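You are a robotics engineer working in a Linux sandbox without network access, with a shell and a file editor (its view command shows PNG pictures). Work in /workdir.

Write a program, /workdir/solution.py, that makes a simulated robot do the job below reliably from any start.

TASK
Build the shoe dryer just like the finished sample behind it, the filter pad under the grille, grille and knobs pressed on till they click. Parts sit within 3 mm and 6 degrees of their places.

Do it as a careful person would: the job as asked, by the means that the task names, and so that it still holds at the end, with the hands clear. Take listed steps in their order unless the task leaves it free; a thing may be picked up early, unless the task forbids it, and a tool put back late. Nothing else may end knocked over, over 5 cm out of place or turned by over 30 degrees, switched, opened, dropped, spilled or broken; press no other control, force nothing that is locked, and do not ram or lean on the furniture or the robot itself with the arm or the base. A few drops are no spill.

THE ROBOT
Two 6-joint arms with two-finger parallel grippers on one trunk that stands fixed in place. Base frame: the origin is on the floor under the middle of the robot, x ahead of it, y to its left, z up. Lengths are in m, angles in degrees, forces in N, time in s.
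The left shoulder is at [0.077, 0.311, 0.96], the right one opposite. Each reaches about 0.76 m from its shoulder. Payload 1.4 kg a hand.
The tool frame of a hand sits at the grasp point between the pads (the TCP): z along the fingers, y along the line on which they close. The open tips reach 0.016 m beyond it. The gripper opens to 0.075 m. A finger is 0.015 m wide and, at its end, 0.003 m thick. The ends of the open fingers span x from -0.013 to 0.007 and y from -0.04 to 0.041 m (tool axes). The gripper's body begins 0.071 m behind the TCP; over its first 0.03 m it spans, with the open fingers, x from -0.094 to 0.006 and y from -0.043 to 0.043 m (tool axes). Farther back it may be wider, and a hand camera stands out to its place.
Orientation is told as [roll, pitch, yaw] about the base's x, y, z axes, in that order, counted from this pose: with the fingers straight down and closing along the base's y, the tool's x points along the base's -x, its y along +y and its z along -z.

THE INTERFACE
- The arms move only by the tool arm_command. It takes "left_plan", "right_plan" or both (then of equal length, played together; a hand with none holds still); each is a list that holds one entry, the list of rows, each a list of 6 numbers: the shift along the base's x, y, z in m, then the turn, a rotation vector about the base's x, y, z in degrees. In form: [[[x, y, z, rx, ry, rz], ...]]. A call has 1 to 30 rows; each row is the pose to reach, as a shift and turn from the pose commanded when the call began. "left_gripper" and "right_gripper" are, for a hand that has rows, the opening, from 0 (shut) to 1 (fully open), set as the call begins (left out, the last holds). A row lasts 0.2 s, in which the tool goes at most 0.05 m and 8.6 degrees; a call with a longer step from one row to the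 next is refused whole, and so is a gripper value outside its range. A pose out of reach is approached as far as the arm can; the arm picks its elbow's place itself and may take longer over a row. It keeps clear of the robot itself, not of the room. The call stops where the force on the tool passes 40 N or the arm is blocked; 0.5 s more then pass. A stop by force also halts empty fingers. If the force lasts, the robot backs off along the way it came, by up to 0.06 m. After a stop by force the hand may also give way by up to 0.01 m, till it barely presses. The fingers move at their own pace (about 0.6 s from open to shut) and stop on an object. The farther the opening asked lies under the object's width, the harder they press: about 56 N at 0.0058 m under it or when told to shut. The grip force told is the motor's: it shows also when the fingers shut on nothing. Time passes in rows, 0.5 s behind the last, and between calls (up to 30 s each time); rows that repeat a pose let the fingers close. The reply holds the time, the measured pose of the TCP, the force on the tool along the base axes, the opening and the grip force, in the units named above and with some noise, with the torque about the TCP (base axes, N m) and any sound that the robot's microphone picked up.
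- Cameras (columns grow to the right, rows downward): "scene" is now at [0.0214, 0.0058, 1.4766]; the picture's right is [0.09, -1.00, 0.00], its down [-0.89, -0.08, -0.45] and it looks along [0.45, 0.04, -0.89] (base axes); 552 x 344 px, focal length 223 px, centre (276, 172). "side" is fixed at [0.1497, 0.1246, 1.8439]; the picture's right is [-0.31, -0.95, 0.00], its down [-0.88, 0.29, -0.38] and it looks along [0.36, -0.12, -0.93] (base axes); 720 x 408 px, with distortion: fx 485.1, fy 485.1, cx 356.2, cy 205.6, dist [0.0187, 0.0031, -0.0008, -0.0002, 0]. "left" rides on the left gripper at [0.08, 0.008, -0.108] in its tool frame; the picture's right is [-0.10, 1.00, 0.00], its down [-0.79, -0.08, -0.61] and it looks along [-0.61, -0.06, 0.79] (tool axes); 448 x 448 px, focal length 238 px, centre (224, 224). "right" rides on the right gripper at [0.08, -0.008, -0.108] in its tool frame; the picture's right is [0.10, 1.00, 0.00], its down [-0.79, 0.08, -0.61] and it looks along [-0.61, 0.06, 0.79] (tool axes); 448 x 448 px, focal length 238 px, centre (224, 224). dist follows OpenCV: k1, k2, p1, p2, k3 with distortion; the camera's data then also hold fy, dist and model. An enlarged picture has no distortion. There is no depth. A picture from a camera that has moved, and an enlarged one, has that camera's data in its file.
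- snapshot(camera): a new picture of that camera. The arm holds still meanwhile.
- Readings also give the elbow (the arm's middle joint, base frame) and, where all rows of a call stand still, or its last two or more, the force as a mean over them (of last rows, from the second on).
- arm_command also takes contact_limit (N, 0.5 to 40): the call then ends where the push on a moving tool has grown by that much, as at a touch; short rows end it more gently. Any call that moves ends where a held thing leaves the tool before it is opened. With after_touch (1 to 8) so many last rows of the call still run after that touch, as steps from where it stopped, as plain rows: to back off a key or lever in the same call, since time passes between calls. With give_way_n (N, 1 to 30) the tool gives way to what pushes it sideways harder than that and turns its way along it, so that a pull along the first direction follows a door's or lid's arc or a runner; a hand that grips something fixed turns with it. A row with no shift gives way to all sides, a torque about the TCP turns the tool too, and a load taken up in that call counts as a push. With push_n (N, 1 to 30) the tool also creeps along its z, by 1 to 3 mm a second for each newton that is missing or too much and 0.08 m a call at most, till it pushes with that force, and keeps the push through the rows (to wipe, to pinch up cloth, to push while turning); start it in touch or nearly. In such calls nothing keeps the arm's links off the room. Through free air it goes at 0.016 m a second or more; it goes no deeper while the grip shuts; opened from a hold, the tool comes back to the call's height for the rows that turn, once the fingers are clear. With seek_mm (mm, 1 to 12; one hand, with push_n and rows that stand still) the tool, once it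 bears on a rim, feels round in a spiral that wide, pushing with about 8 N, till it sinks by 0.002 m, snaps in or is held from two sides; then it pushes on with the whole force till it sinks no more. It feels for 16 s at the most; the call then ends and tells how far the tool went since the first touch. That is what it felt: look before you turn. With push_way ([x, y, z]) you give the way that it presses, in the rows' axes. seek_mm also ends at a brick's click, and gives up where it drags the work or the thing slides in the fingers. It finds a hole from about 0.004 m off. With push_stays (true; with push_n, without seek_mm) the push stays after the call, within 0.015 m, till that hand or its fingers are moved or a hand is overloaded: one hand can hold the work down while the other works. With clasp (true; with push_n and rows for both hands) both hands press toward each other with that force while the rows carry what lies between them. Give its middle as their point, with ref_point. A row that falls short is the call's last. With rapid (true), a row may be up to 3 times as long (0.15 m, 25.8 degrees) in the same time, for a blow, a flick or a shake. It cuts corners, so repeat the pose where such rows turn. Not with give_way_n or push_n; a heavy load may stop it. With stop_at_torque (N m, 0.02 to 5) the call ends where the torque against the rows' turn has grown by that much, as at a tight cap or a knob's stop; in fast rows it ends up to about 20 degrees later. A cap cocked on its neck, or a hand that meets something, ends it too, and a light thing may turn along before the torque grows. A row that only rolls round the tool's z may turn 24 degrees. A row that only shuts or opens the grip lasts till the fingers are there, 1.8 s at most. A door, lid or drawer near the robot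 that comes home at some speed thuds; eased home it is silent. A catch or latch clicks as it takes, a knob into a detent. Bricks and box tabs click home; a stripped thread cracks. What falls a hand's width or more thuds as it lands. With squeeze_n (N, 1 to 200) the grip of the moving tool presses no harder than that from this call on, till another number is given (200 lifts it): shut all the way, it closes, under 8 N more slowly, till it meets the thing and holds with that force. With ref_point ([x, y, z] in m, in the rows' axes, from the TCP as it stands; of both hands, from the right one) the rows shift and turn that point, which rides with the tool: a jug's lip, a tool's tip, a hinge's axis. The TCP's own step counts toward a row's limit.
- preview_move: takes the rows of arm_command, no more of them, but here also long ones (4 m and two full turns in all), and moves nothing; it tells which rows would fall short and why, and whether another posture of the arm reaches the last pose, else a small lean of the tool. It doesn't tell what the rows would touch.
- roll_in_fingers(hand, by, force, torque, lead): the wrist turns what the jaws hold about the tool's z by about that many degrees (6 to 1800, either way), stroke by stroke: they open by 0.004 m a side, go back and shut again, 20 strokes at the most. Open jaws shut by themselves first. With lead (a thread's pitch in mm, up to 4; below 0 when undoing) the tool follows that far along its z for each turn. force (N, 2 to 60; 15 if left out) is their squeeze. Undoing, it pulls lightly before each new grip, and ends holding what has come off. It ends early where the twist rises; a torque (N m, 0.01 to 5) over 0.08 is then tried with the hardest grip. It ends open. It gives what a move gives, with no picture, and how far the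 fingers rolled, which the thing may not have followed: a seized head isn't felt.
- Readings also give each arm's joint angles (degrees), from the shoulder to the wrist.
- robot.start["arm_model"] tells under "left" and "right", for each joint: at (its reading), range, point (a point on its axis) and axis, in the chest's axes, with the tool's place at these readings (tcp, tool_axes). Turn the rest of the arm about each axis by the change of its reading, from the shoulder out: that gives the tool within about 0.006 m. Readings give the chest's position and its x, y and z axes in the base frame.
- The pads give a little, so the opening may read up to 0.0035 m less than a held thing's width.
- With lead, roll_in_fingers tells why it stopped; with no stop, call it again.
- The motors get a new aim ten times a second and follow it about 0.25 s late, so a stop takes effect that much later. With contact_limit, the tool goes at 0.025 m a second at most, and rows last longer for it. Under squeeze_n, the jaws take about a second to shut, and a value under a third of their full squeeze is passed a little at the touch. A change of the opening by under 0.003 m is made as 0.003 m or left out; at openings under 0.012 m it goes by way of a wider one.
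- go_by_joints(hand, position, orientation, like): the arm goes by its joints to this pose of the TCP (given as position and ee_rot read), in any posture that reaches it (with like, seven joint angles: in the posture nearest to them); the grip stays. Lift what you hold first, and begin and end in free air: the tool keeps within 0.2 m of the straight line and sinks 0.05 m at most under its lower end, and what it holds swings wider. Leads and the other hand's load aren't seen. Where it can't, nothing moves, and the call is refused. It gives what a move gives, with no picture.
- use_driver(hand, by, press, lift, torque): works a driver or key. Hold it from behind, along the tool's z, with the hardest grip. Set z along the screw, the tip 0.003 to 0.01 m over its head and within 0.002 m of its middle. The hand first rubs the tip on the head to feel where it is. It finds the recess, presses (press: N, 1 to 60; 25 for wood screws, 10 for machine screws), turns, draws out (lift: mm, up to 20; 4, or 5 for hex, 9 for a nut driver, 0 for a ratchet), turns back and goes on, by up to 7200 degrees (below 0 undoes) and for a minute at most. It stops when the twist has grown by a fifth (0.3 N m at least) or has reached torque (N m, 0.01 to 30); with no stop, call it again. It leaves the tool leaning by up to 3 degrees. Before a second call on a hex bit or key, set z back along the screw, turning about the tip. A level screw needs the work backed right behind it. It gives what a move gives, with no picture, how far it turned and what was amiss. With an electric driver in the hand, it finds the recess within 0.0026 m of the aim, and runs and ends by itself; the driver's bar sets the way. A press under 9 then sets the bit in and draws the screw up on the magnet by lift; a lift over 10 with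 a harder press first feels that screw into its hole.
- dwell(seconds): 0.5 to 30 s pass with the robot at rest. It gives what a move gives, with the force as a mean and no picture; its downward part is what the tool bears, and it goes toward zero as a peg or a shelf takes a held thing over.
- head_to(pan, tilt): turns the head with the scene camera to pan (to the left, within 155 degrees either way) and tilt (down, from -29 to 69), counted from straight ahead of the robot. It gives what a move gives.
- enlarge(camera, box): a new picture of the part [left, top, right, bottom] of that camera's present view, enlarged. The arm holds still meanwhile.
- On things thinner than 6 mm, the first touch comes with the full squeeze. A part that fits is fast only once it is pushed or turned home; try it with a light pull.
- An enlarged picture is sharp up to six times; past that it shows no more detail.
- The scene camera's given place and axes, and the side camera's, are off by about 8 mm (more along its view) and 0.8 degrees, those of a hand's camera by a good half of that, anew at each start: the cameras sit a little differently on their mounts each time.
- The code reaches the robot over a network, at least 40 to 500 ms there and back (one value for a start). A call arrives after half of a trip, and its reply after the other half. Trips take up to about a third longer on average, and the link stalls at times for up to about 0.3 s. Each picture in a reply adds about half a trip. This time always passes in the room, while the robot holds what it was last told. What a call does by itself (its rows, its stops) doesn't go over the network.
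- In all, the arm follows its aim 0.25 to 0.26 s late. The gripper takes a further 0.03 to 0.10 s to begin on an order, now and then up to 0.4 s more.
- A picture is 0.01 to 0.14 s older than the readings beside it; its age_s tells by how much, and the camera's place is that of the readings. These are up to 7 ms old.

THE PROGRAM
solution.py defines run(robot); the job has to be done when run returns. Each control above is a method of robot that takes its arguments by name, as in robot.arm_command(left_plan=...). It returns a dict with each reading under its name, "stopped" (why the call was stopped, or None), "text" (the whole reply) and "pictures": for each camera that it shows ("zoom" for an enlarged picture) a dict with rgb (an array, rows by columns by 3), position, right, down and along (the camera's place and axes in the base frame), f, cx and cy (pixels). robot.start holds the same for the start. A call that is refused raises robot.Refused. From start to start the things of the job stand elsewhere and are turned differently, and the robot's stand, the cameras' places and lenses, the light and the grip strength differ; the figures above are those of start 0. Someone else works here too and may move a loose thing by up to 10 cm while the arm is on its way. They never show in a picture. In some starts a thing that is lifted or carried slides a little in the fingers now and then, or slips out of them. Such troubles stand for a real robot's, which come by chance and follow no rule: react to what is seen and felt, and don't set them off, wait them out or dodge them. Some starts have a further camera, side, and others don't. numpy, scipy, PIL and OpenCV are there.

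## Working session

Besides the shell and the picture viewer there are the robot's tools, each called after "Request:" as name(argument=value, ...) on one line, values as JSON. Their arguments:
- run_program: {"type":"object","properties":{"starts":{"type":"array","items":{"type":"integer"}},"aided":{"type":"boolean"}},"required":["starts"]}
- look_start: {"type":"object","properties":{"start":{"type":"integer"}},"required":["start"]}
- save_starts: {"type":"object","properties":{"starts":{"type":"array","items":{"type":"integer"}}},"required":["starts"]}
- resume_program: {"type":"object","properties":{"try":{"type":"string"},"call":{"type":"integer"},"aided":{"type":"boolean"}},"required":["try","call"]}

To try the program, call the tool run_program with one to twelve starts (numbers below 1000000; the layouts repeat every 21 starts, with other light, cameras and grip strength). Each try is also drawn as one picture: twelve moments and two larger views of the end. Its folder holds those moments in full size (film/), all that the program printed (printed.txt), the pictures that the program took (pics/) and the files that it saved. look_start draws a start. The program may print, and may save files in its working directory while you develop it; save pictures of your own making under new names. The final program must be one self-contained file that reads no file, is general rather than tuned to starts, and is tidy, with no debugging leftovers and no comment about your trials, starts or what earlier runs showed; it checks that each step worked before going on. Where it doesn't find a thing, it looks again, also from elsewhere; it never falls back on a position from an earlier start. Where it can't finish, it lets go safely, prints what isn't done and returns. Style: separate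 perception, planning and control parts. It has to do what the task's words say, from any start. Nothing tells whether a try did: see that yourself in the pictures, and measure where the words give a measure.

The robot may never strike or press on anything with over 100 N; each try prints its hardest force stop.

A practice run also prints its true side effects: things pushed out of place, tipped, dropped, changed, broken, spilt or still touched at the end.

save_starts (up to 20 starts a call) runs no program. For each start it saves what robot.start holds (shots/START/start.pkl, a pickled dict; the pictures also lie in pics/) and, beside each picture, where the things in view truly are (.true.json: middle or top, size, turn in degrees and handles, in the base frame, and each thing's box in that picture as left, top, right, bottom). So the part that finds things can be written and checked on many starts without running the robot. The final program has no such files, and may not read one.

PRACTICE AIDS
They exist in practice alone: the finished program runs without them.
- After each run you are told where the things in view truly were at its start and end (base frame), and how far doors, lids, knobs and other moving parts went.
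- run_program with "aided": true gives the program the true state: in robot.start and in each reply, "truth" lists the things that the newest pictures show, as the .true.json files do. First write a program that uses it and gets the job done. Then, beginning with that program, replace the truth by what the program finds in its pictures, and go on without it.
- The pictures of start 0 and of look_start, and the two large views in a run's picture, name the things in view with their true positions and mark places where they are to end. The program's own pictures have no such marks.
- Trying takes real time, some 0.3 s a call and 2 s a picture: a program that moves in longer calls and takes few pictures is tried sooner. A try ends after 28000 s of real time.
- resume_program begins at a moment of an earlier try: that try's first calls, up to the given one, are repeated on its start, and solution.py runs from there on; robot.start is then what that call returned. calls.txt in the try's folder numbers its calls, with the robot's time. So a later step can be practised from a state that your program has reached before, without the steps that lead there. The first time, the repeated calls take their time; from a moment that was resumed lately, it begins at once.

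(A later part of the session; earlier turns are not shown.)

```bash
cd /workdir && cat src/h_control.py
```

```text
# ======================================================================================================
# Control
# ======================================================================================================


class Setback(Exception):
    """A step didn't work out. The builder looks at the table anew and goes on from there."""


class Arm:
    """Moves one arm to true poses."""

    LIMITS = np.array([[-147, -87, -80, -88, -88, -118], [147, 117, 84, 88, 88, 118]]) * DEG

    def __init__(self, link, hand, model):
        self.link, self.hand, self.model = link, hand, model
        self.clicked = False
        self.start_over()

    def start_over(self):
        self.command, self.q = self.link.tool(self.hand), self.link.joints(self.hand)
        self.lags = []   # by how much the joints have stayed behind their commands hereabouts

    @property
    def aim(self):
        return self.model.tool(self.q)

    @property
    def tool(self):
        return self.model.tool(self.link.joints(self.hand))

    @property
    def opening(self):
        return self.link.opening(self.hand)

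    @property
    def push(self):
        return self.link.reply[self.hand + "_ft_force"][2]

    def efforts(self, qs, pace, degrees):
        """How many rows each step between joint angles takes, at a pace and a turn per row."""
        tools = chain(self.model.side, qs)[-1]
        turns = Rotation.from_matrix(tools[1:, :3, :3] @ tools[:-1, :3, :3].swapaxes(1, 2)).magnitude()
        return np.maximum(norm(np.diff(tools[:, :3, 3], axis=0)) / pace, turns / (degrees * DEG)) + 1e-9

    def send(self, qs, **options):
        self.q, lag = qs[-1], np.mean(self.lags[-4:], axis=0) if self.lags else 0
        qs = np.vstack([solve(self.model.side, self.command), np.clip(np.add(qs, lag), *self.LIMITS)])
        counts = np.ceil(self.efforts(qs, 0.042, 7.5)).astype(int)
        qs = np.vstack([np.linspace(a, b, count + 1)[1:] for a, b, count in zip(qs, qs[1:], counts)])
        for poses in np.split(chain(self.model.side, qs)[-1], range(30, len(qs), 30)):
            rows = [(difference(self.command, T) / spread(1000, 1)).tolist() for T in poses]
            try:
                reply = self.link.call("arm_command", **{self.hand + "_plan": [rows]}, **options)
            except self.link.robot.Refused as refusal:
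                raise Setback(f"a move was refused ({refusal})") from refusal
            self.command = poses[-1]
            self.clicked |= bool(re.search(r"heard:.*(snap|click)", reply["text"]))
            if reply["stopped"]:
                self.start_over()
                raise Setback(f"the {self.hand} arm was stopped ({reply['stopped']})")

    def follow(self, path, pace):
        """Goes through joint angles, easing in and out, by at most `pace` a row."""
        path, rows, self.lags = np.vstack([self.q, path]), [], []
        for start, end in zip(path, path[1:]):
            effort = np.r_[0, np.cumsum(self.efforts(np.linspace(start, end, 40), pace, 6.5))]
            steps = np.r_[0.5, np.ones(int(effort[-1])), 0.5, 0.2]
            marks = np.cumsum(steps) / steps.sum() * effort[-1]
            rows.append(start + np.interp(marks, effort, np.linspace(0, 1, 40))[:, None] * (end - start))
        self.send(np.vstack(rows + [path[-1]] * 2))

    def line(self, start, end, pace):
        step = difference(start, end)
        count = int(max(norm(step[:3]) / pace, norm(step[3:]) / (3 * DEG))) + 1
        return self.model.joints(np.array([moved(start, step * min(k / count, 1)) for k in range(1, count + 2)]))

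    def glide(self, T, pace=0.008):
        """Goes to a true pose in a straight line."""
        self.send(self.line(self.aim, T, pace))

    def come_to(self, T, way, tolerance):
        """Comes to a true pose along the direction `way`, till the readings are within a tolerance in x, y and z.

        Sticking joints don't follow small corrections, so each attempt makes the same run-up, and allows for the mean
        lag of the earlier ones. The very first stops short, as the lag isn't known yet.
        """
        goal = self.model.tool(self.model.joints(T))
        for count in range(6):
            aim = goal if self.lags else shift(*-0.006 * way) @ goal
            start = shift(*-0.018 * way) @ aim
            self.send(np.vstack([self.line(self.aim, start, 0.01), self.line(start, aim, 0.005)]))
            if not is_near(self.link.tool(self.hand), self.command, 0.04, 12):
                raise Setback(f"the {self.hand} arm doesn't follow its command")
            self.lags.append(solve(self.model.side, self.command) - self.link.joints(self.hand))
            if (abs(difference(self.tool, goal)[:3]) < np.multiply(tolerance, 1 + max(count - 2, 0) / 3)).all():
                return

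    def press_till_click(self, sideways):
        """Presses down on what the hand bears on, harder and harder."""
        touching, per_newton = self.q, pressing(self.model.side, self.link.joints(self.hand), sideways)
        for force in range(3, 37, 3):
            if self.clicked or self.push > 33:
                break
            self.send(touching + np.minimum(force + np.arange(-2, 3), force)[:, None] * per_newton)
        self.send(np.linspace(self.q, touching, 6))

    def open(self, width):
        self.send([self.q] * 2, **{self.hand + "_gripper": float(min(width / FULL_OPENING, 1))})

    def shut(self, squeeze):
        self.send([self.q] * 6, squeeze_n=squeeze, **{self.hand + "_gripper": 0.0})


@dataclass
class Load:
    """A part in a hand."""
    arm: Arm
    kind: Kind
    hold: np.ndarray     # its pose in the tool's frame
    width: float
    planned: np.ndarray  # the hold that it was meant to have
    tumbled: bool        # it didn't stand upright

    @property
    def held(self):
        return self.arm.opening > 0.6 * self.width - 0.002

    def check(self):
        if not self.held:
            raise Setback(f"the {self.kind.name} has left the fingers")


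def attempt(step, *arguments):
    """Tells whether a step went through."""
    try:
        step(*arguments)
    except Setback as setback:
        print(f"Setback: {setback}.")
        return False
    return True


class Builder:
    def __init__(self, robot):
        self.link = Link(robot)
        self.eyes = Eyes(self.link)
        self.arms = {hand: Arm(self.link, hand, model) for hand, model in self.eyes.models.items()}
        self.rests = {hand: parked(model) for hand, model in self.eyes.models.items()}
        self.working, self.load = [], None

    @property
    def scene(self):
        return self.eyes.scene

    # ---- getting about

    def obstacles(self, arm):
        other = [thing for hand in SIDES if hand != arm.hand for thing in self.eyes.arm_things(hand)]
        return Obstacles.of(self.scene, more=other)

    def travel(self, arm, q):
        if abs(q - arm.q).max() < 1.5 * DEG:
            return
        load = self.load if self.load and self.load.arm is arm else None
        body = laden(load.kind, load.hold, arm.opening) if load else hand_spheres(arm.opening)
        path = route(arm.model, arm.q, q, body, self.obstacles(arm)) if self.scene else [arm.q, q]
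        if path is None:
            raise Setback("there is no clear way for the arm")
        arm.follow(path[1:], 0.028 if load else 0.038)
        if load:
            load.check()

    def back_off(self, arm):
        if self.load and self.load.arm is arm and self.load.held:
            arm.glide(shift(z=LIFT) @ arm.aim)
        elif abs(self.rests[arm.hand] - arm.q).max() > 1.5 * DEG:
            arm.open(arm.opening + 0.008)
            arm.glide(shift(*-0.045 * approach_of(arm.aim)) @ arm.aim)

    def put_away(self):
        load = self.load
        if load and load.held:
            place = resting_place(self.scene, load.arm.model, load.kind, load.hold, load.width, load.arm.tool)
            if place is None:
                raise Setback(f"there is no room to put the {load.kind.name} down")
            self.put_down(place)
        self.load = None
        for hand, arm in self.arms.items():
            self.travel(arm, self.rests[hand])

    def park(self, troubled=False):
        """Gets both hands empty and out of the way, from whatever state they are in."""
        for _ in range(4):
            for arm in self.arms.values() if troubled else ():
                attempt(self.back_off, arm)
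            troubled = not attempt(self.put_away)
            if not troubled:
                return
        raise Setback("the arms can't get clear")

    # ---- getting to know the table

    def prepare(self):
        self.park()
        pan, tilt = self.link.reply["head pan, tilt"]
        for turn in (0, 10, -10, 35, -35, 70, -70):
            if turn:
                self.eyes.aim_head(pan + turn, tilt)
            if self.eyes.discover():
                break
        else:
            raise Setback("the base and its sample aren't in sight")
        for hand, arm in self.arms.items():
            self.rests[hand] = out_of_sight(arm.model, self.scene.work_points, self.eyes.head_pose)
        self.park()
        self.eyes.survey()
        self.park(not attempt(self.look_past_arms))
        for arm in self.arms.values():
            self.park(not attempt(self.calibrate, arm))
            if len(arm.model.sightings) >= 3:
                self.working.append(arm)
        self.park(not attempt(self.look_by_hand))
        self.scene.spots = table_spots(self.scene)

    def calibrate(self, arm):
        views = []
        for q in viewpoints(arm.model, self.scene.base[:3, 3], self.obstacles(arm), 11):
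            if len(arm.model.sightings) < 7:
                self.travel(arm, q)
                views.append(self.eyes.calibrate(arm.hand))
        if arm.model.sightings:
            self.eyes.find_fingertips(arm.hand, views)

    def look_past_arms(self):
        """Looks for missing parts where the parked arms hide the table."""
        points, eye = self.scene.work_points, self.eyes.head_pose
        for hand, arm in self.arms.items():
            behind = points[hidden_by_arm(arm.model, arm.q, points, eye)]
            if self.scene.missing() and len(behind):
                self.travel(arm, out_of_sight(arm.model, behind, eye, swings=(95, 40, 0, -30)))
                self.eyes.survey()
                self.travel(arm, self.rests[hand])

    def look_by_hand(self):
        """Looks for missing parts with the hands' cameras."""
        for x, y in itertools.product((0, -0.2, 0.2, -0.4, 0.4), (0.12, -0.1)):
            target = apply(self.scene.base, np.array([[x, y, -0.04]]))[0]
            for arm in sorted(self.working, key=lambda arm: norm(shoulder_of(arm.model.side)[:3, 3] - target))[:1]:
                for q in viewpoints(arm.model, target, self.obstacles(arm), 2):
                    if self.scene.missing():
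                        self.travel(arm, q)
                        self.eyes.search_by_hand(arm.hand)
                self.travel(arm, self.rests[arm.hand])

    def inspect(self, part):
        """Looks at a doubtful part with the head and with a hand."""
        eyes, point = self.eyes, middle_of(part.kind.shape, part.T)
        above = eyes.surroundings(eyes.head, point, part.kind)
        options = lookouts(self.scene.things([part]), [arm.model for arm in self.working], point, above.T[:3, 3],
                           [self.obstacles(arm) for arm in self.working])
        if options:
            number, q = options[(part.unseen + len(self.scene.phantoms)) % min(len(options), 3)]
            self.travel(self.working[number], q)
            eyes.examine(self.working[number].hand, part, above)

    # ---- handling one part

    def confirm(self, arm, part, reach):
        """Updates a part's pose from the hand's camera. Tells whether it was seen."""
        T = self.eyes.part_on_table(arm.hand, part, reach)
        if T is not None:
            before, part.T = part.T, T
            if not is_near(T, before, 0.012, 20):
                raise Setback(f"the {part.kind.name} stands otherwise than planned")
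        return T is not None

    def reach_for(self, arm, move):
        """Brings the open fingers round a part."""
        part, opening = move.part, opening_for(move.width, PICK_GAP)
        arm.open(opening)
        self.travel(arm, arm.model.joints(backed_off(part.kind, part.T, part.T @ move.grasp)))
        if not self.confirm(arm, part, 0.015):
            part.unseen, part.doubtful = part.unseen + 1, True
            if part.unseen < 3:
                raise Setback(f"the {part.kind.name} isn't where it was")

        # With little room beside the fingers, they are lined up just over the part first.
        gap = (opening - move.width) / 2
        tight = gap < 0.005
        over, way = (shift(z=0.013), -np.array(UP)) if tight else (np.eye(4), approach_of(part.T @ move.grasp))
        for count in range(5):
            arm.come_to(over @ part.T @ move.grasp, way, [min(gap / 4, 0.0015)] * 2 + [0.0018])
            self.confirm(arm, part, 0.004)
            error = difference(arm.tool, over @ part.T @ move.grasp)
            if (abs(error[:3] @ arm.tool[:3, :3]) < np.array([0.003, gap / 2.5, 0.003]) * (1 + count / 5)).all():
                break
        else:
            raise Setback(f"the fingers don't get round the {part.kind.name}")
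        if tight:
            arm.glide(inv(over) @ arm.aim, 0.004)

    def pick(self, arm, move):
        part, kind, scene = move.part, move.part.kind, self.scene
        self.reach_for(arm, move)
        hold = squared(inv(arm.tool) @ part.T, move.grasp, move.skewed)
        arm.shut(kind.squeeze)
        if not (0.4 if move.skewed else 0.7) * move.width - 0.002 < arm.opening < move.width + 0.004:
            part.doubtful = True
            arm.open(opening_for(move.width, PICK_GAP))
            raise Setback(f"the {kind.name} isn't in the fingers as planned")
        scene.remove(part)
        self.load = Load(arm, kind, hold, arm.opening, inv(move.grasp), not kind.is_upright(part.T))
        arm.glide(shift(z=LIFT + scene.sunk(part)) @ arm.aim)
        self.check_hold(range(-45, 46, 9) if move.skewed else (0,))

    def check_hold(self, turns=(0,)):
        load = self.load
        load.check()
        hold = self.eyes.hold_of(load.arm.hand, load.kind, load.hold, turns)
        if hold is not None:
            load.hold = hold

    def has_room(self, place, seating=False):
        """Tells whether the load can be brought to a place, even if it has shifted in the fingers."""
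        load = self.load
        costs = placing_costs(self.scene, load.arm.model, load.kind, load.hold, load.width, place[None], seating)
        return is_near(inv(load.hold), inv(load.planned), 0.005, 6) or np.isfinite(costs[0])

    def need_room(self, place, seating=False):
        if not self.has_room(place, seating):
            raise Setback(f"the {self.load.kind.name} has shifted too far in the fingers")

    def put_down(self, place):
        """Stands the load about as at `place`."""
        load, arm, kind = self.load, self.load.arm, self.load.kind
        level = kind.shape.lowest(place)
        self.travel(arm, arm.model.joints(shift(z=LIFT) @ place @ inv(load.hold)))
        self.check_hold()
        as_held = arm.tool @ load.hold
        T = levelled(kind, as_held, level)
        if not (is_near(T, as_held, np.inf, 30) and self.has_room(T)):
            T = shift(z=level - kind.shape.lowest(as_held)) @ as_held
        arm.come_to(shift(z=0.003) @ T @ inv(load.hold), -np.array(UP), [0.004, 0.004, 0.009])
        arm.glide(shift(z=T[2, 3] - (arm.tool @ load.hold)[2, 3] - 0.006) @ arm.aim, 0.004)
        self.release(levelled(kind, arm.tool @ load.hold, self.scene.level), PICK_GAP).doubtful = load.tumbled

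    def release(self, T, gap):
        load, arm = self.load, self.load.arm
        part = Part(load.kind, T)
        self.scene.parts.append(part)
        self.load = None
        arm.open(opening_for(load.width + 0.001, gap))
        arm.glide(backed_off(load.kind, T, arm.aim))
        return part

    def sight(self, seat, learn=False):
        """The load's pose and the pose that it is to have in the seat."""
        load = self.load
        load.check()
        seen = self.eyes.at_seat(load.arm.hand, seat, hold=load.hold, learn=learn)
        if seen is None:
            raise Setback(f"the {load.kind.name} can't be made out in the fingers")
        T, goal, load.hold = seen
        self.need_room(goal, seating=True)
        return T, goal

    def line_up(self, seat, offset, learn):
        """Brings the load just over its seat's rim, till the cameras find it in line. Returns its height."""
        arm, kind = self.load.arm, self.load.kind
        over = shift(*offset, kind.entry + 0.004)
        (T, goal), aims = self.sight(seat, learn), []
        for count in range(8):
            error = difference(T, over @ goal)
            error[5] *= kind.turns <= 2
            aim = moved(T, error) @ inv(T) @ arm.tool

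            # The joints' play scatters where the load comes to rest, so aims that nearly agree are averaged.
            aims = [other for other in aims[-2:] if count > 1 and is_near(other, aim, 0.003, 1.5)] + [aim]
            aim = moved(aim, np.mean([difference(aim, other) for other in aims], axis=0))
            if arm.model.slack(arm.model.joints(aim)) < -3 * DEG:
                break
            arm.come_to(aim, -np.array(UP), [0.0005, 0.0005, 0.002])
            T, goal = self.sight(seat)
            off = difference(over @ goal, T)
            in_line = norm(off[:2]) < (0.8 + 0.25 * count) * MM and abs(off[2]) < 0.003
            if in_line and is_near(T, goal, np.inf, 1.5 + 0.3 * count, kind.turns > 2):
                return T[2, 3] - goal[2, 3]
        raise Setback(f"the {kind.name} can't be lined up with its seat")

    def lower(self, height, count):
        """Lowers the load into its seat. Tells whether it went home."""
        arm, kind = self.load.arm, self.load.kind
        top, start, way = arm.aim, arm.tool[2, 3], height - kind.drop
        arm.clicked = False
        if kind.drop:
            arm.glide(shift(z=-way - 0.002) @ top, 0.004)
            return start - arm.tool[2, 3] > way - 0.004
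        on_rim = max(kind.entry - (0.003 if kind.clicks else 0.007), 0.005)
        for beyond in np.arange(0.008, 0.03 if kind.clicks else 0.06, 0.012):
            stopped = not attempt(arm.glide, shift(z=-way - beyond) @ top, 0.004)
            left = way - (start - arm.tool[2, 3])
            near = left < (on_rim if kind.clicks else 0.0015)
            if near or stopped or (left > on_rim and beyond > 0.015) or arm.push > 16:
                break
        if kind.clicks and near and not stopped:
            attempt(arm.press_till_click, 0.65 + 0.15 * count)
        arm.glide(shift(z=arm.tool[2, 3] - start - 0.005) @ top, 0.015)
        return arm.clicked if kind.clicks else left < 0.0035

    def is_in(self, seat):
        """Looks whether the whole foot of a load that is to fall the rest of its way has entered its seat."""
        load = self.load
        seen = self.eyes.at_seat(load.arm.hand, seat, hold=load.hold)
        return seen is None or np.sort(apply(seen[0], load.kind.shape.corners)[:, 2])[3] < self.scene.base[2, 3] - MM

    def insert(self, seat, place):
        load, arm, kind = self.load, self.load.arm, self.load.kind
        self.need_room(place, seating=True)
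        self.travel(arm, arm.model.joints(shift(z=kind.entry + LIFT - kind.drop) @ place @ inv(load.hold)))

        # A slanting hand pushes forward as it bears on a rim, and the likeliest error is one of depth in its view.
        behind, (x, y) = -1.2 * MM * arm.aim[:2, 2], unit(arm.model.camera(arm.q)[:2, 2]) * 1.4 * MM
        for count, offset in enumerate([(0, 0), (-x, -y), (x, y), (-x, -y), (-y, x), (y, -x)]):
            height = self.line_up(seat, behind + offset, learn=count == 0)
            hover = arm.aim
            if self.lower(height, count) and (not kind.drop or self.is_in(seat)):
                break
            arm.glide(shift(z=0.015) @ hover)
        else:
            raise Setback(f"the {kind.name} doesn't go home")
        part = self.release(self.scene.home(seat, arm.tool @ load.hold), RELEASE_GAP)
        seen = self.eyes.at_seat(arm.hand, seat, part=part)
        if seen is None and not kind.clicks:
            self.scene.remove(part)
            raise Setback(f"the {kind.name} isn't seen in its seat")
        if not (kind.clicks or is_seated(kind, *seen[:2])):
            part.T, part.doubtful = seen[0], True
            raise Setback(f"the {kind.name} doesn't sit right")
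        seat.part = part

    def carry_out(self, move):
        self.pick(self.working[move.arm], move)
        if move.seat:
            self.insert(move.seat, move.place)
        else:
            place = levelled(move.part.kind, move.place @ move.grasp @ self.load.hold, self.scene.level)
            self.need_room(place)
            self.put_down(place)

    # ---- the whole job

    def build(self):
        self.prepare()
        scene, idle = self.scene, 0
        for _ in range(MOST_MOVES):
            if not scene.open_seats or not self.working or idle == 4:
                return
            for part in [part for part in scene.loose if part.doubtful]:
                self.park(not attempt(self.inspect, part))
            move, missing = next_move(scene, [arm.model for arm in self.working]), len(scene.missing())
            idle = 0 if move else idle + 1
            if idle == 3:
                scene.phantoms.clear()
            if move and not attempt(self.carry_out, move):
                scene.failures.append((move.part.kind, move.part.T @ move.grasp, move.place @ move.grasp))
                self.park(troubled=True)
            self.park()
            self.eyes.survey()
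            if len(scene.missing()) > (missing if move else 0):
                self.park(not (attempt(self.look_past_arms) and attempt(self.look_by_hand)))

    def finish(self, troubled):
        """Lets go of what is still held, takes the hands away and tells what isn't done."""
        if not attempt(self.park, troubled) and self.load:
            attempt(self.load.arm.open, self.load.width + 2 * PICK_GAP)
        if not self.scene:
            print("Not done: nothing is assembled.")
        elif self.scene.open_seats:
            print("Not done: " + ", ".join(seat.kind.name for seat in self.scene.open_seats) + ".")
        else:
            print("The shoe dryer is built.")


def run(robot):
    builder, built = Builder(robot), False
    try:
        built = attempt(builder.build)
    except (robot.Refused, ValueError) as problem:
        print(f"Stopping: {problem}.")
    finally:
        builder.finish(troubled=not built)
```

```bash
cd /workdir && cat src/g_planning.py; cat src/b_scene.py
```

```text
# ======================================================================================================
# Planning
# ======================================================================================================

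PICK_GAP, RELEASE_GAP = 0.010, 0.004   # between each open finger and the part
LIFT = 0.03                            # height over the rim or the table from which a part is lowered
TIGHT, ROOMY = 0.005, 0.016            # clearances that are just enough, and comfortable
MOVE_COST = 1.0
MOST_MOVES, MOST_FAILURES = 70, 10   # in all, and for each kind of part


class Obstacles:
    """Boxes round (shape, pose, trust) triples. A well known thing may be approached closer by its trust."""

    def __init__(self, things):
        self.boxes = [(T @ shift(*(solid.min(0) + solid.max(0)) / 2), np.ptp(solid, axis=0) / 2, trust)
                      for shape, T, trust in things for solid in shape.solids]

    @classmethod
    def of(cls, scene, without=(), more=(), seated=()):
        loose = scene.loose
        parts = [(part.kind.shape, part.T, 0 if part in loose else 0.003) for part in scene.parts if part not in without]
        rough = [(shape, T, -0.01) for shape, T in [*scene.sample, (TRUNK, np.eye(4)), *more]]
        parts += [(shape, T, 0.003) for shape, T in seated]
        return cls([(TABLE, scene.base, 0.004), (BASE, scene.base, 0.004), *parts, *rough])

    def gaps(self, spheres, far=0.06):
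        """Clearance from each box (columns) of each set of spheres (rows), up to `far`."""
        middles = spheres[..., :3].mean(1)
        extents = (norm(spheres[..., :3] - middles[:, None]) + spheres[..., 3]).max(1)
        gaps = np.full((len(spheres), len(self.boxes)), far)
        for k, (T, half, trust) in enumerate(self.boxes):
            into = inv(T)
            near = np.flatnonzero(norm(np.maximum(abs(apply(into, middles)) - half, 0)) < extents + far)
            beyond = abs(apply(into, spheres[near, :, :3].reshape(-1, 3))) - half
            distance = norm(np.maximum(beyond, 0)) + np.minimum(beyond.max(1), 0)
            gaps[near, k] = np.minimum((distance.reshape(spheres[near].shape[:2]) - spheres[near, :, 3]).min(1) + trust, far)
        return gaps


def opening_for(width, gap):
    return np.minimum(width + 2 * gap, FULL_OPENING)


def approach_of(tool):
    """The direction in which the tool comes to a part: halfway between downward and along the fingers."""
    return unit(tool[..., :3, 2] - UP)


def backed_off(kind, T, tool):
    """The tool, withdrawn from a part at T until the fingers are well clear of it."""
    way = -approach_of(tool)
    corners = apply(T, kind.shape.corners) - (tool @ shift(z=PINCH))[..., None, :3, 3]
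    length = (corners * way[..., None, :]).sum(-1).max(-1) + 0.03
    out = tool.copy()
    out[..., :3, 3] += way * length[..., None]
    return out


def grasp_costs(kind, places, models, obstacles, grasps, seating=False, useful=True):
    """How awkward it is for each arm to take or leave a part with each grasp: an array (place, arm, grasp)."""
    grasps, widths, own = grasps
    costs = np.full((len(places), len(models), len(grasps)), np.inf)
    hands = hand_spheres(opening_for(widths, RELEASE_GAP if seating else PICK_GAP))
    palms = Obstacles([(kind.shape, np.eye(4), 0.003)]).gaps(carried(grasps, hand_spheres(widths + 0.03)), ROOMY)

    # First what depends on the part's stance alone: the fingers point downward and stay above its foot.
    stances, stance = np.unique(places[:, 2, :3].round(4), axis=0, return_inverse=True)
    spheres, ups = carried(grasps, hands), np.einsum("si,gij->sgj", stances, grasps[:, :3, :3])
    feet = (stances @ kind.shape.points.T).min(1, keepdims=True)
    above = np.array([(spheres[..., :3] @ up - spheres[..., 3]).min(1) for up in stances]) > feet - 0.012
    handy = above & (ups[..., 2] < -np.cos(76 * DEG)) & (abs(ups[..., 1]) < 0.6) & (palms.min(1) > TIGHT) & useful
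    p, g = np.nonzero(handy[stance.ravel()])
    tools = (shift(z=kind.drop * seating) @ places)[p] @ grasps[g]
    keep = np.max([model.slack(model.joints(tools)) for model in models], axis=0) > DEG
    p, g, tools = p[keep], g[keep], tools[keep]

    gaps = obstacles.gaps(carried(tools, hands[g]), ROOMY)
    keep = gaps.min(1) > TIGHT
    p, g, tools, gaps = p[keep], g[keep], tools[keep], gaps[keep]
    lift = LIFT + (kind.entry - kind.drop) * seating
    press = 0.05 if kind.clicks and seating else 0.005
    keys = np.stack([tools, shift(z=lift) @ tools, backed_off(kind, places[p], tools), shift(z=-press) @ tools])
    slack = np.array([model.slack(model.joints(keys)).min(0) for model in models])
    for T in (keys[1], keys[2], (keys[0] + keys[2]) / 2):
        gaps = np.minimum(gaps, obstacles.gaps(carried(T, hands[g]), ROOMY))
    gaps = np.c_[gaps, palms[g]]
    crowding = ((1 - gaps / ROOMY) ** 2).sum(1) * 1.5
    tilt = np.arccos(-keys[0, :, 2, 2].clip(-1, 1))
    cost = crowding + (0.5 if seating else 0.2) * (tilt / (55 * DEG)) ** 3 + own[g] / 2
    if seating and kind.clicks:
        cost += (tilt / (46 * DEG)) ** 6
    for k, model in enumerate(models):
        fits = np.flatnonzero((slack[k] > DEG) & (gaps.min(1) > TIGHT))
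        fits = fits[obstacles.gaps(model.link_spheres(model.joints(keys[0, fits])), ROOMY).min(1) > 2 * TIGHT]
        costs[p[fits], k, g[fits]] = cost[fits] + np.maximum(1 - slack[k, fits] / (22 * DEG), 0) ** 2
    return costs


def table_spots(scene):
    """Places on the table among those of the loose parts, since nothing else is known of the table's extent."""
    feet = apply(inv(scene.base), np.array([middle_of(part.kind.shape, part.T) for part in scene.parts]))
    hull = ConvexHull(np.vstack([feet[:, :2], rect(0.5, 0.3, 0)[:, :2]])).equations
    grid = np.mgrid[-0.6:0.6:0.02, -0.3:0.3:0.02].reshape(2, -1).T
    behind = (grid[:, 1] > -0.02) & (abs(grid[:, 0]) < 0.2 + grid[:, 1])
    grid = grid[((grid @ hull[:, :2].T + hull[:, 2]).max(1) < 0.005) & ~behind]
    return apply(scene.base, np.c_[grid, np.full(len(grid), -BASE_HEIGHT * MM)])


def stages(scene, part, stances, avoid, most, turns):
    """Poses at free spots of the table where a part can be left for the time being."""
    spots = scene.spots if avoid is None else scene.spots[norm((scene.spots - avoid)[:, :2]) > 0.17]
    heights = np.array([shift(z=z) for z in (0.02, 0.07, 0.12)])
    room = Obstacles.of(scene, [part]).gaps(carried(heights, np.c_[spots, np.zeros(len(spots))]).swapaxes(0, 1), 0.12)
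    room = room[:, 1:].min(1) - norm(part.kind.shape.high - part.kind.shape.middle) * 0.7
    chosen = []
    while len(chosen) < most and room.max(initial=0) > 0.025:
        chosen.append(spots[room.argmax()])
        room[norm(spots - chosen[-1]) < 0.07] = 0
    poses = [shift(*spot) @ turn @ stance for spot in chosen for turn in rot(2, turns * DEG) for stance in stances]
    return np.reshape(poses, (-1, 4, 4))


def halts_for(scene, part, avoid):
    """Stages for a part on its way. One that has fallen may need some at which it is only half set up."""
    kind = part.kind
    if kind.is_upright(part.T):
        return stages(scene, part, kind.rests[:1], avoid, 16, np.arange(0, 360 / kind.turns, 15))
    now = kind.uprightness(part.T)
    rests = [rest for rest in kind.rests if kind.uprightness(rest) > now + 0.3 or rest is kind.rests[0]]
    return stages(scene, part, [*rests, kind.rest_like(part.T)], avoid, 6, np.arange(0, 360, 24))


@dataclass
class Move:
    """One arm takes a part and leaves it at `place`, which is in its seat or, without one, on the table."""
    cost: float
    part: Part = None
    arm: int = 0
    grasp: np.ndarray = None
    width: float = 0.0
    place: np.ndarray = None
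    seat: Seat = None
    skewed: bool = False


def reluctance(scene, kind, tools):
    """Extra cost of tool poses like those of moves that have failed."""
    cost = np.zeros(tools.shape[:-2])
    for failed in (T for other, *ends in scene.failures if other is kind for T in ends):
        as_slanted = tools[..., 2, :3] @ failed[2, :3] > np.cos(4 * DEG)
        alike = np.einsum("...ij,ij", tools[..., :3, :3], failed[:3, :3]) > 1 + 2 * np.cos(18 * DEG)
        cost += 0.15 * as_slanted + 0.5 * alike * (norm(tools[..., :3, 3] - failed[:3, 3]) < 0.015)
    return cost


def first_move(scene, models, part, seat, ignoring=(), avoid=None, skewed=False):
    """The first move of the cheapest series that takes a part to a seat or, without one, to a free spot."""
    kind, obstacles = part.kind, Obstacles.of(scene, [part, *ignoring])
    grasps = kind.skewed_grasps if skewed else kind.grasps
    start = grasp_costs(kind, part.T[None], models, obstacles, grasps)[0] + MOVE_COST
    start += reluctance(scene, kind, part.T @ grasps[0])
    places, to_go = np.empty((0, 4, 4)), np.empty((0,) + start.shape)
    if seat:
        places = scene.base @ seat.place @ kind.twins
        to_go = grasp_costs(kind, places, models, obstacles, grasps, seating=True)
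        to_go += reluctance(scene, kind, places[:, None] @ grasps[0])[:, None]
    if not np.isfinite(start).any() or (seat and not np.isfinite(to_go).any()):
        return Move(np.inf)
    seated = len(places)
    if not seat or (start + to_go).min() > start.min() + to_go.min() + MOVE_COST:
        halts, useful = halts_for(scene, part, avoid), np.isfinite(np.r_[start[None], to_go]).any((0, 1))
        if not kind.is_upright(part.T):
            useful = np.arange(len(useful)) % 2 == 0
        onward = halting = grasp_costs(kind, halts, models, obstacles, grasps, useful=useful)
        if seat:
            onward = np.full_like(halting, np.inf)
            for _ in range(3):
                held = np.concatenate([to_go, onward]).min(0)
                onward = halting + MOVE_COST + (halting + held).min((1, 2), keepdims=True)
        places, to_go = np.concatenate([places, halts]), np.concatenate([to_go, onward])
    total = start + to_go
    if not np.isfinite(total).any():
        return Move(np.inf)
    p, arm, g = np.unravel_index(total.argmin(), total.shape)
    return Move(total.min(), part, arm, grasps[0][g], grasps[1][g], places[p], seat if p < seated else None, skewed)


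def clearing_move(scene, models, part, seat=None, depth=2):
    """A move that takes something out of the way of a part's move."""
    for spot in [part.T[:3, 3]] + ([(scene.base @ seat.place)[:3, 3]] if seat else []):
        near = sorted((other for other in scene.loose if other is not part and norm(other.T[:3, 3] - spot) < 0.22),
                      key=lambda other: norm(other.T[:3, 3] - spot))
        if not (near and first_move(scene, models, part, seat, ignoring=near).part):
            continue
        for other in near:
            if first_move(scene, models, part, seat, ignoring=[o for o in near if o is not other]).part:
                near = [o for o in near if o is not other]
        for other in near:
            move = first_move(scene, models, other, None, avoid=spot)
            if not move.part and depth > 1:
                move = clearing_move(scene, models, other, depth=depth - 1)
            if move.part:
                return move
    return Move(np.inf)


def rescue_move(scene, models, move):
    """A move that fetches a part which the given move would wall in."""
    now = Obstacles.of(scene, scene.loose)
    then = Obstacles.of(scene, scene.loose, seated=[(move.part.kind.shape, move.place)])
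    for part in scene.loose:
        if part is not move.part and norm(part.T[:3, 3] - move.place[:3, 3]) < 0.3:
            before, after = (grasp_costs(part.kind, part.T[None], models, obstacles, part.kind.grasps).min()
                             for obstacles in (now, then))
            if after > before + 0.6:
                rescue = first_move(scene, models, part, None)
                rescue = rescue if rescue.part else clearing_move(scene, models, part)
                if rescue.part:
                    return rescue
    return Move(np.inf)


def next_move(scene, models):
    """The next move: seats are filled in their order, as far as the parts are known and can be got at."""
    for seat in scene.seats:
        parts = [part for part in scene.loose if part.kind is seat.kind and seat.ready]
        parts = parts if scene.failed(seat.kind) < MOST_FAILURES else []
        moves = (first_move(scene, models, part, seat) for part in parts)
        move = min(moves, key=lambda move: move.cost, default=Move(np.inf))
        for part in parts:
            move = move if move.part else clearing_move(scene, models, part, seat)
            if not move.part and not first_move(scene, models, part, None).part:
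                move = first_move(scene, models, part, None, skewed=True)
        if move.seat:
            rescue = rescue_move(scene, models, move)
            return rescue if rescue.part else move
        if move.part:
            return move
    return None


def parked(model, outward=75, lean=-5):
    """Joint angles of an arm that is folded up and swung aside."""
    return np.array([np.clip(model.ahead / DEG + model.side * outward, -140, 140), lean, -5 - lean, 80, 0, 0]) * DEG


def hidden_by_arm(model, q, points, eye):
    things = model.things(q, FULL_OPENING)
    return np.any([hidden(apply(inv(T), points), (inv(T) @ eye)[:3, 3], shape) for shape, T in things], axis=0)


def out_of_sight(model, points, eye, swings=(75, 95)):
    """The parked pose in which an arm hides the fewest of the points from the eye."""
    poses = [parked(model, outward, lean) for lean in (-5, 15, 30) for outward in swings]
    return min(poses, key=lambda q: hidden_by_arm(model, q, points, eye).sum())


def viewpoints(model, target, obstacles, most):
    """Joint angles, as varied as can be, from which the hand's camera sees a point from a safe distance."""
    x, y = target[:2] - shoulder_of(model.side)[:2, 3]
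    for distances in ((0.24, 0.3), (0.38, 0.46)):
        cameras = [shift(*target) @ rot(2, np.arctan2(y, x) + around * DEG) @ rot(1, np.pi - slant * DEG) @ shift(z=-distance)
                   @ rot(2, (90 + roll) * DEG) @ rot(0, -12 * DEG)
                   for around in range(-60, 61, 20) for slant in (25, 40, 55) for distance in distances for roll in (-35, 0, 35)]
        q = model.joints_at(np.array(cameras))
        q = q[model.slack(q) > 12 * DEG]
        spheres = np.concatenate([carried(model.tool(q), hand_spheres(FULL_OPENING)), model.link_spheres(q)], -2)
        q = q[obstacles.gaps(spheres).min(1) > 0.05]
        if len(q) >= most:
            break
    chosen = [q[norm(q - q.mean(0)).argmin()]] if len(q) else []
    while 0 < len(chosen) < min(most, len(q)):
        chosen.append(q[norm(q[:, None] - chosen).min(1).argmax()])
    return chosen


def levelled(kind, T, level):
    """The nearest pose to T in which a part rests on a level top."""
    T = moved(T, np.r_[0, 0, 0, turn_between(T[:3, :3] @ kind.rest_like(T)[2, :3], UP)])
    return shift(z=level - kind.shape.lowest(T)) @ T


def squared(hold, grasp, skewed):
    """A part's pose in the tool's frame once the closing fingers have centred it and turned it square to them."""
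    if skewed:
        return hold
    pinch = hold @ grasp @ shift(z=PINCH)
    centred = moved(pinch, np.r_[0, -pinch[1, 3], 0, turn_between(pinch[:3, 1], (0, 1, 0))])
    return centred @ inv(pinch) @ hold


def placing_costs(scene, model, kind, hold, width, places, seating=False):
    """How awkward each place is for a part that is held in this way."""
    grasp = (inv(hold)[None], np.array([width]), np.zeros(1))
    return grasp_costs(kind, places, [model], Obstacles.of(scene), grasp, seating).ravel()


def resting_place(scene, model, kind, hold, width, tool):
    """The easiest place on the table to leave a held part: at rest if possible, else just above it in any way."""
    tilts = TOOL_DOWN @ rot(1, np.arange(-40, 61, 20) * DEG) @ hold
    for stances in (kind.rests, kind.stances(tilts[:, 2, :3], 0)):
        for lift in (0, 0.006, 0.012):
            places = shift(z=lift) @ stages(scene, Part(kind, tool @ hold), stances, None, 16, np.arange(0, 360, 15))
            costs = placing_costs(scene, model, kind, hold, width, places)
            costs += norm(places[:, :3, 3] - tool[:3, 3]) + 2 * np.array([not kind.is_upright(T) for T in places])
            if np.isfinite(costs).any():
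                return places[costs.argmin()]
    return None


def lookouts(things, models, point, eye, obstacles):
    """(arm's number, joint angles) for looking at a point, best first: unhindered, and across the eye's view."""
    def merit(option):
        camera = models[option[0]].camera(option[1])[:3, 3]
        spots = point + 0.015 * directions(20)
        covered = [hidden(apply(inv(T), spots), apply(inv(T), camera[None])[0], shape) for shape, T in things]
        across_view = norm(np.cross(unit(camera - point), unit(eye - point)))
        return min(across_view, 0.6) - 2 * np.any(covered, axis=0).mean() - 2 * norm(camera - point)

    options = [(k, q) for k, model in enumerate(models) for q in viewpoints(model, point, obstacles[k], 8)]
    return sorted(options, key=merit, reverse=True)


def laden(kind, hold, opening):
    """Spheres of a hand with a part in it."""
    skin = apply(hold, kind.shape.skin)
    return np.vstack([hand_spheres(opening), np.c_[skin, np.zeros(len(skin))]])


def way_length(model, a, b):
    tools = model.tool(np.linspace(a, b, 5))
    return norm(np.diff(tools[..., :3, 3], axis=0)).sum(0) + 0.1 * abs(a - b).max(-1)


def route(model, start, goal, body, obstacles, margins=(0.03, 0.018, 0.009, 0.002)):
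    """Joint angles to pass through from start to goal. `body` is spheres in the tool's frame."""
    ends = np.array([start, goal])
    raised = [shift(z=up) @ model.tool(ends) @ shift(z=-back) for up in (0, 0.04, 0.09, 0.16) for back in (0, 0.05, 0.11)]
    folded = [[q[0], lean * DEG, elbow * DEG, 50 * DEG, q[4] * keep, q[5] * keep]
              for q in ends for lean, elbow in ((0, 0), (25, -35)) for keep in (0, 1)]
    vias = np.vstack([model.joints(np.concatenate(raised[1:])), folded])
    nodes = np.vstack([ends, vias[model.slack(vias) > 0]])

    def clearance(q):
        spheres = np.concatenate([carried(model.tool(q), body), model.link_spheres(q)], -2)
        return obstacles.gaps(spheres).min(1)

    at_ends, tips = clearance(ends), model.tool(ends)[:, :3, 3]
    if at_ends[1] < -0.002:
        return None
    lengths = way_length(model, *np.broadcast_arrays(nodes[:, None], nodes[None]))
    for margin in margins:
        weights, checked = lengths + 0.02, set()
        while True:
            _, before = dijkstra(weights, indices=0, return_predecessors=True)
            if before[1] < 0:
                break
            path = [1]
            while path[0] != 0:
                path.insert(0, before[path[0]])
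            for a, b in set(zip(path, path[1:])) - checked:
                q = np.linspace(nodes[a], nodes[b], int(lengths[a, b] / 0.008) + 2)
                away = norm(model.tool(q)[:, None, :3, 3] - tips)
                if (clearance(q) < np.minimum(margin, (at_ends - 0.001 + 8 * margin * away).min(1))).any():
                    weights[a, b] = np.inf
                    break
                checked.add((a, b))
            else:
                return nodes[path]
    return None


@dataclass(eq=False)
class Part:
    kind: Kind
    T: np.ndarray
    doubtful: bool = False   # it has to be looked at closely before it is planned with
    unseen: int = 0          # how often a hand's camera has failed to see it


@dataclass(eq=False)
class Seat:
    kind: Kind
    place: np.ndarray      # in the base's frame
    under: "Seat" = None   # the seat that has to be filled first
    part: Part = None

    @property
    def ready(self):
        return self.part is None and (self.under is None or self.under.part is not None)


def is_seated(kind, T, goal):
    return is_near(T, goal, 0.004, 6, kind.turns > 2) and T[2, 3] - goal[2, 3] < 0.0027


def is_over(base, point, margin=0.0):
    return (abs(apply(inv(base), point[None])[0, :2]) < BASE.high[:2] + margin).all()


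TABLE = Shape(sharp=[cuboid(3000, 3000, -BASE_HEIGHT - 100, -BASE_HEIGHT)])
PLINTH = Shape(sharp=[cuboid(282, 156, -BASE_HEIGHT - 70, -BASE_HEIGHT)])
FINISHED = Shape(sharp=[cuboid(250, 124, -BASE_HEIGHT, 20), cuboid(230, 50, 20, 150, y=20)])
WORK_AREA = rect(1.16, 0.48, -BASE_HEIGHT * MM)   # in the base's frame


@dataclass
class Scene:
    """What is known of the table."""
    base: np.ndarray
    sample: list = field(default_factory=list)   # (shape, pose) pairs
    seats: list = field(default_factory=list)
    parts: list = field(default_factory=list)    # all that are not in a hand
    spots: list = field(default_factory=list)    # places on the table that are known to bear a part
    phantoms: list = field(default_factory=list)   # (shape, pose) of what was taken for a part and wasn't one
    failures: list = field(default_factory=list)   # of each failed move: the kind, and the tool's poses at both ends

    @property
    def level(self):
        return self.base[2, 3] - BASE_HEIGHT * MM

    @property
    def loose(self):
        return [part for part in self.parts if all(seat.part is not part for seat in self.seats)]

    @property
    def open_seats(self):
        return [seat for seat in self.seats if seat.part is None]

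    @property
    def work_points(self):
        x, y = np.mgrid[-0.5:0.51:0.025, -0.2:0.21:0.025].reshape(2, -1)
        return apply(self.base, np.c_[x, y, np.full(len(x), -0.04)])

    def failed(self, kind):
        return sum(other is kind for other, *_ in self.failures)

    def home(self, seat, T):
        """The pose of a part in its seat that is turned most like T."""
        return most_like(T, self.base @ seat.place @ seat.kind.twins)

    def sunk(self, part):
        """How far a part reaches into the base."""
        lowest = min(apply(part.T, part.kind.shape.points), key=lambda point: point[2])
        return max(self.base[2, 3] - lowest[2], 0) * is_over(self.base, lowest)

    def remove(self, part):
        self.parts.remove(part)
        for seat in self.seats:
            if seat.part is part:
                seat.part = None

    def dismiss(self, part):
        """Takes note that there is no such part."""
        self.remove(part)
        self.phantoms.append((part.kind.shape, part.T))

    def missing(self):
        """The kinds of the parts that are needed and whose whereabouts aren't known."""
        return list((Counter(seat.kind for seat in self.seats) - Counter(part.kind for part in self.parts)).elements())

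    def things(self, without=()):
        parts = [(part.kind.shape, part.T) for part in self.parts if part not in without]
        return [(BASE, self.base), *parts, *self.sample]
```

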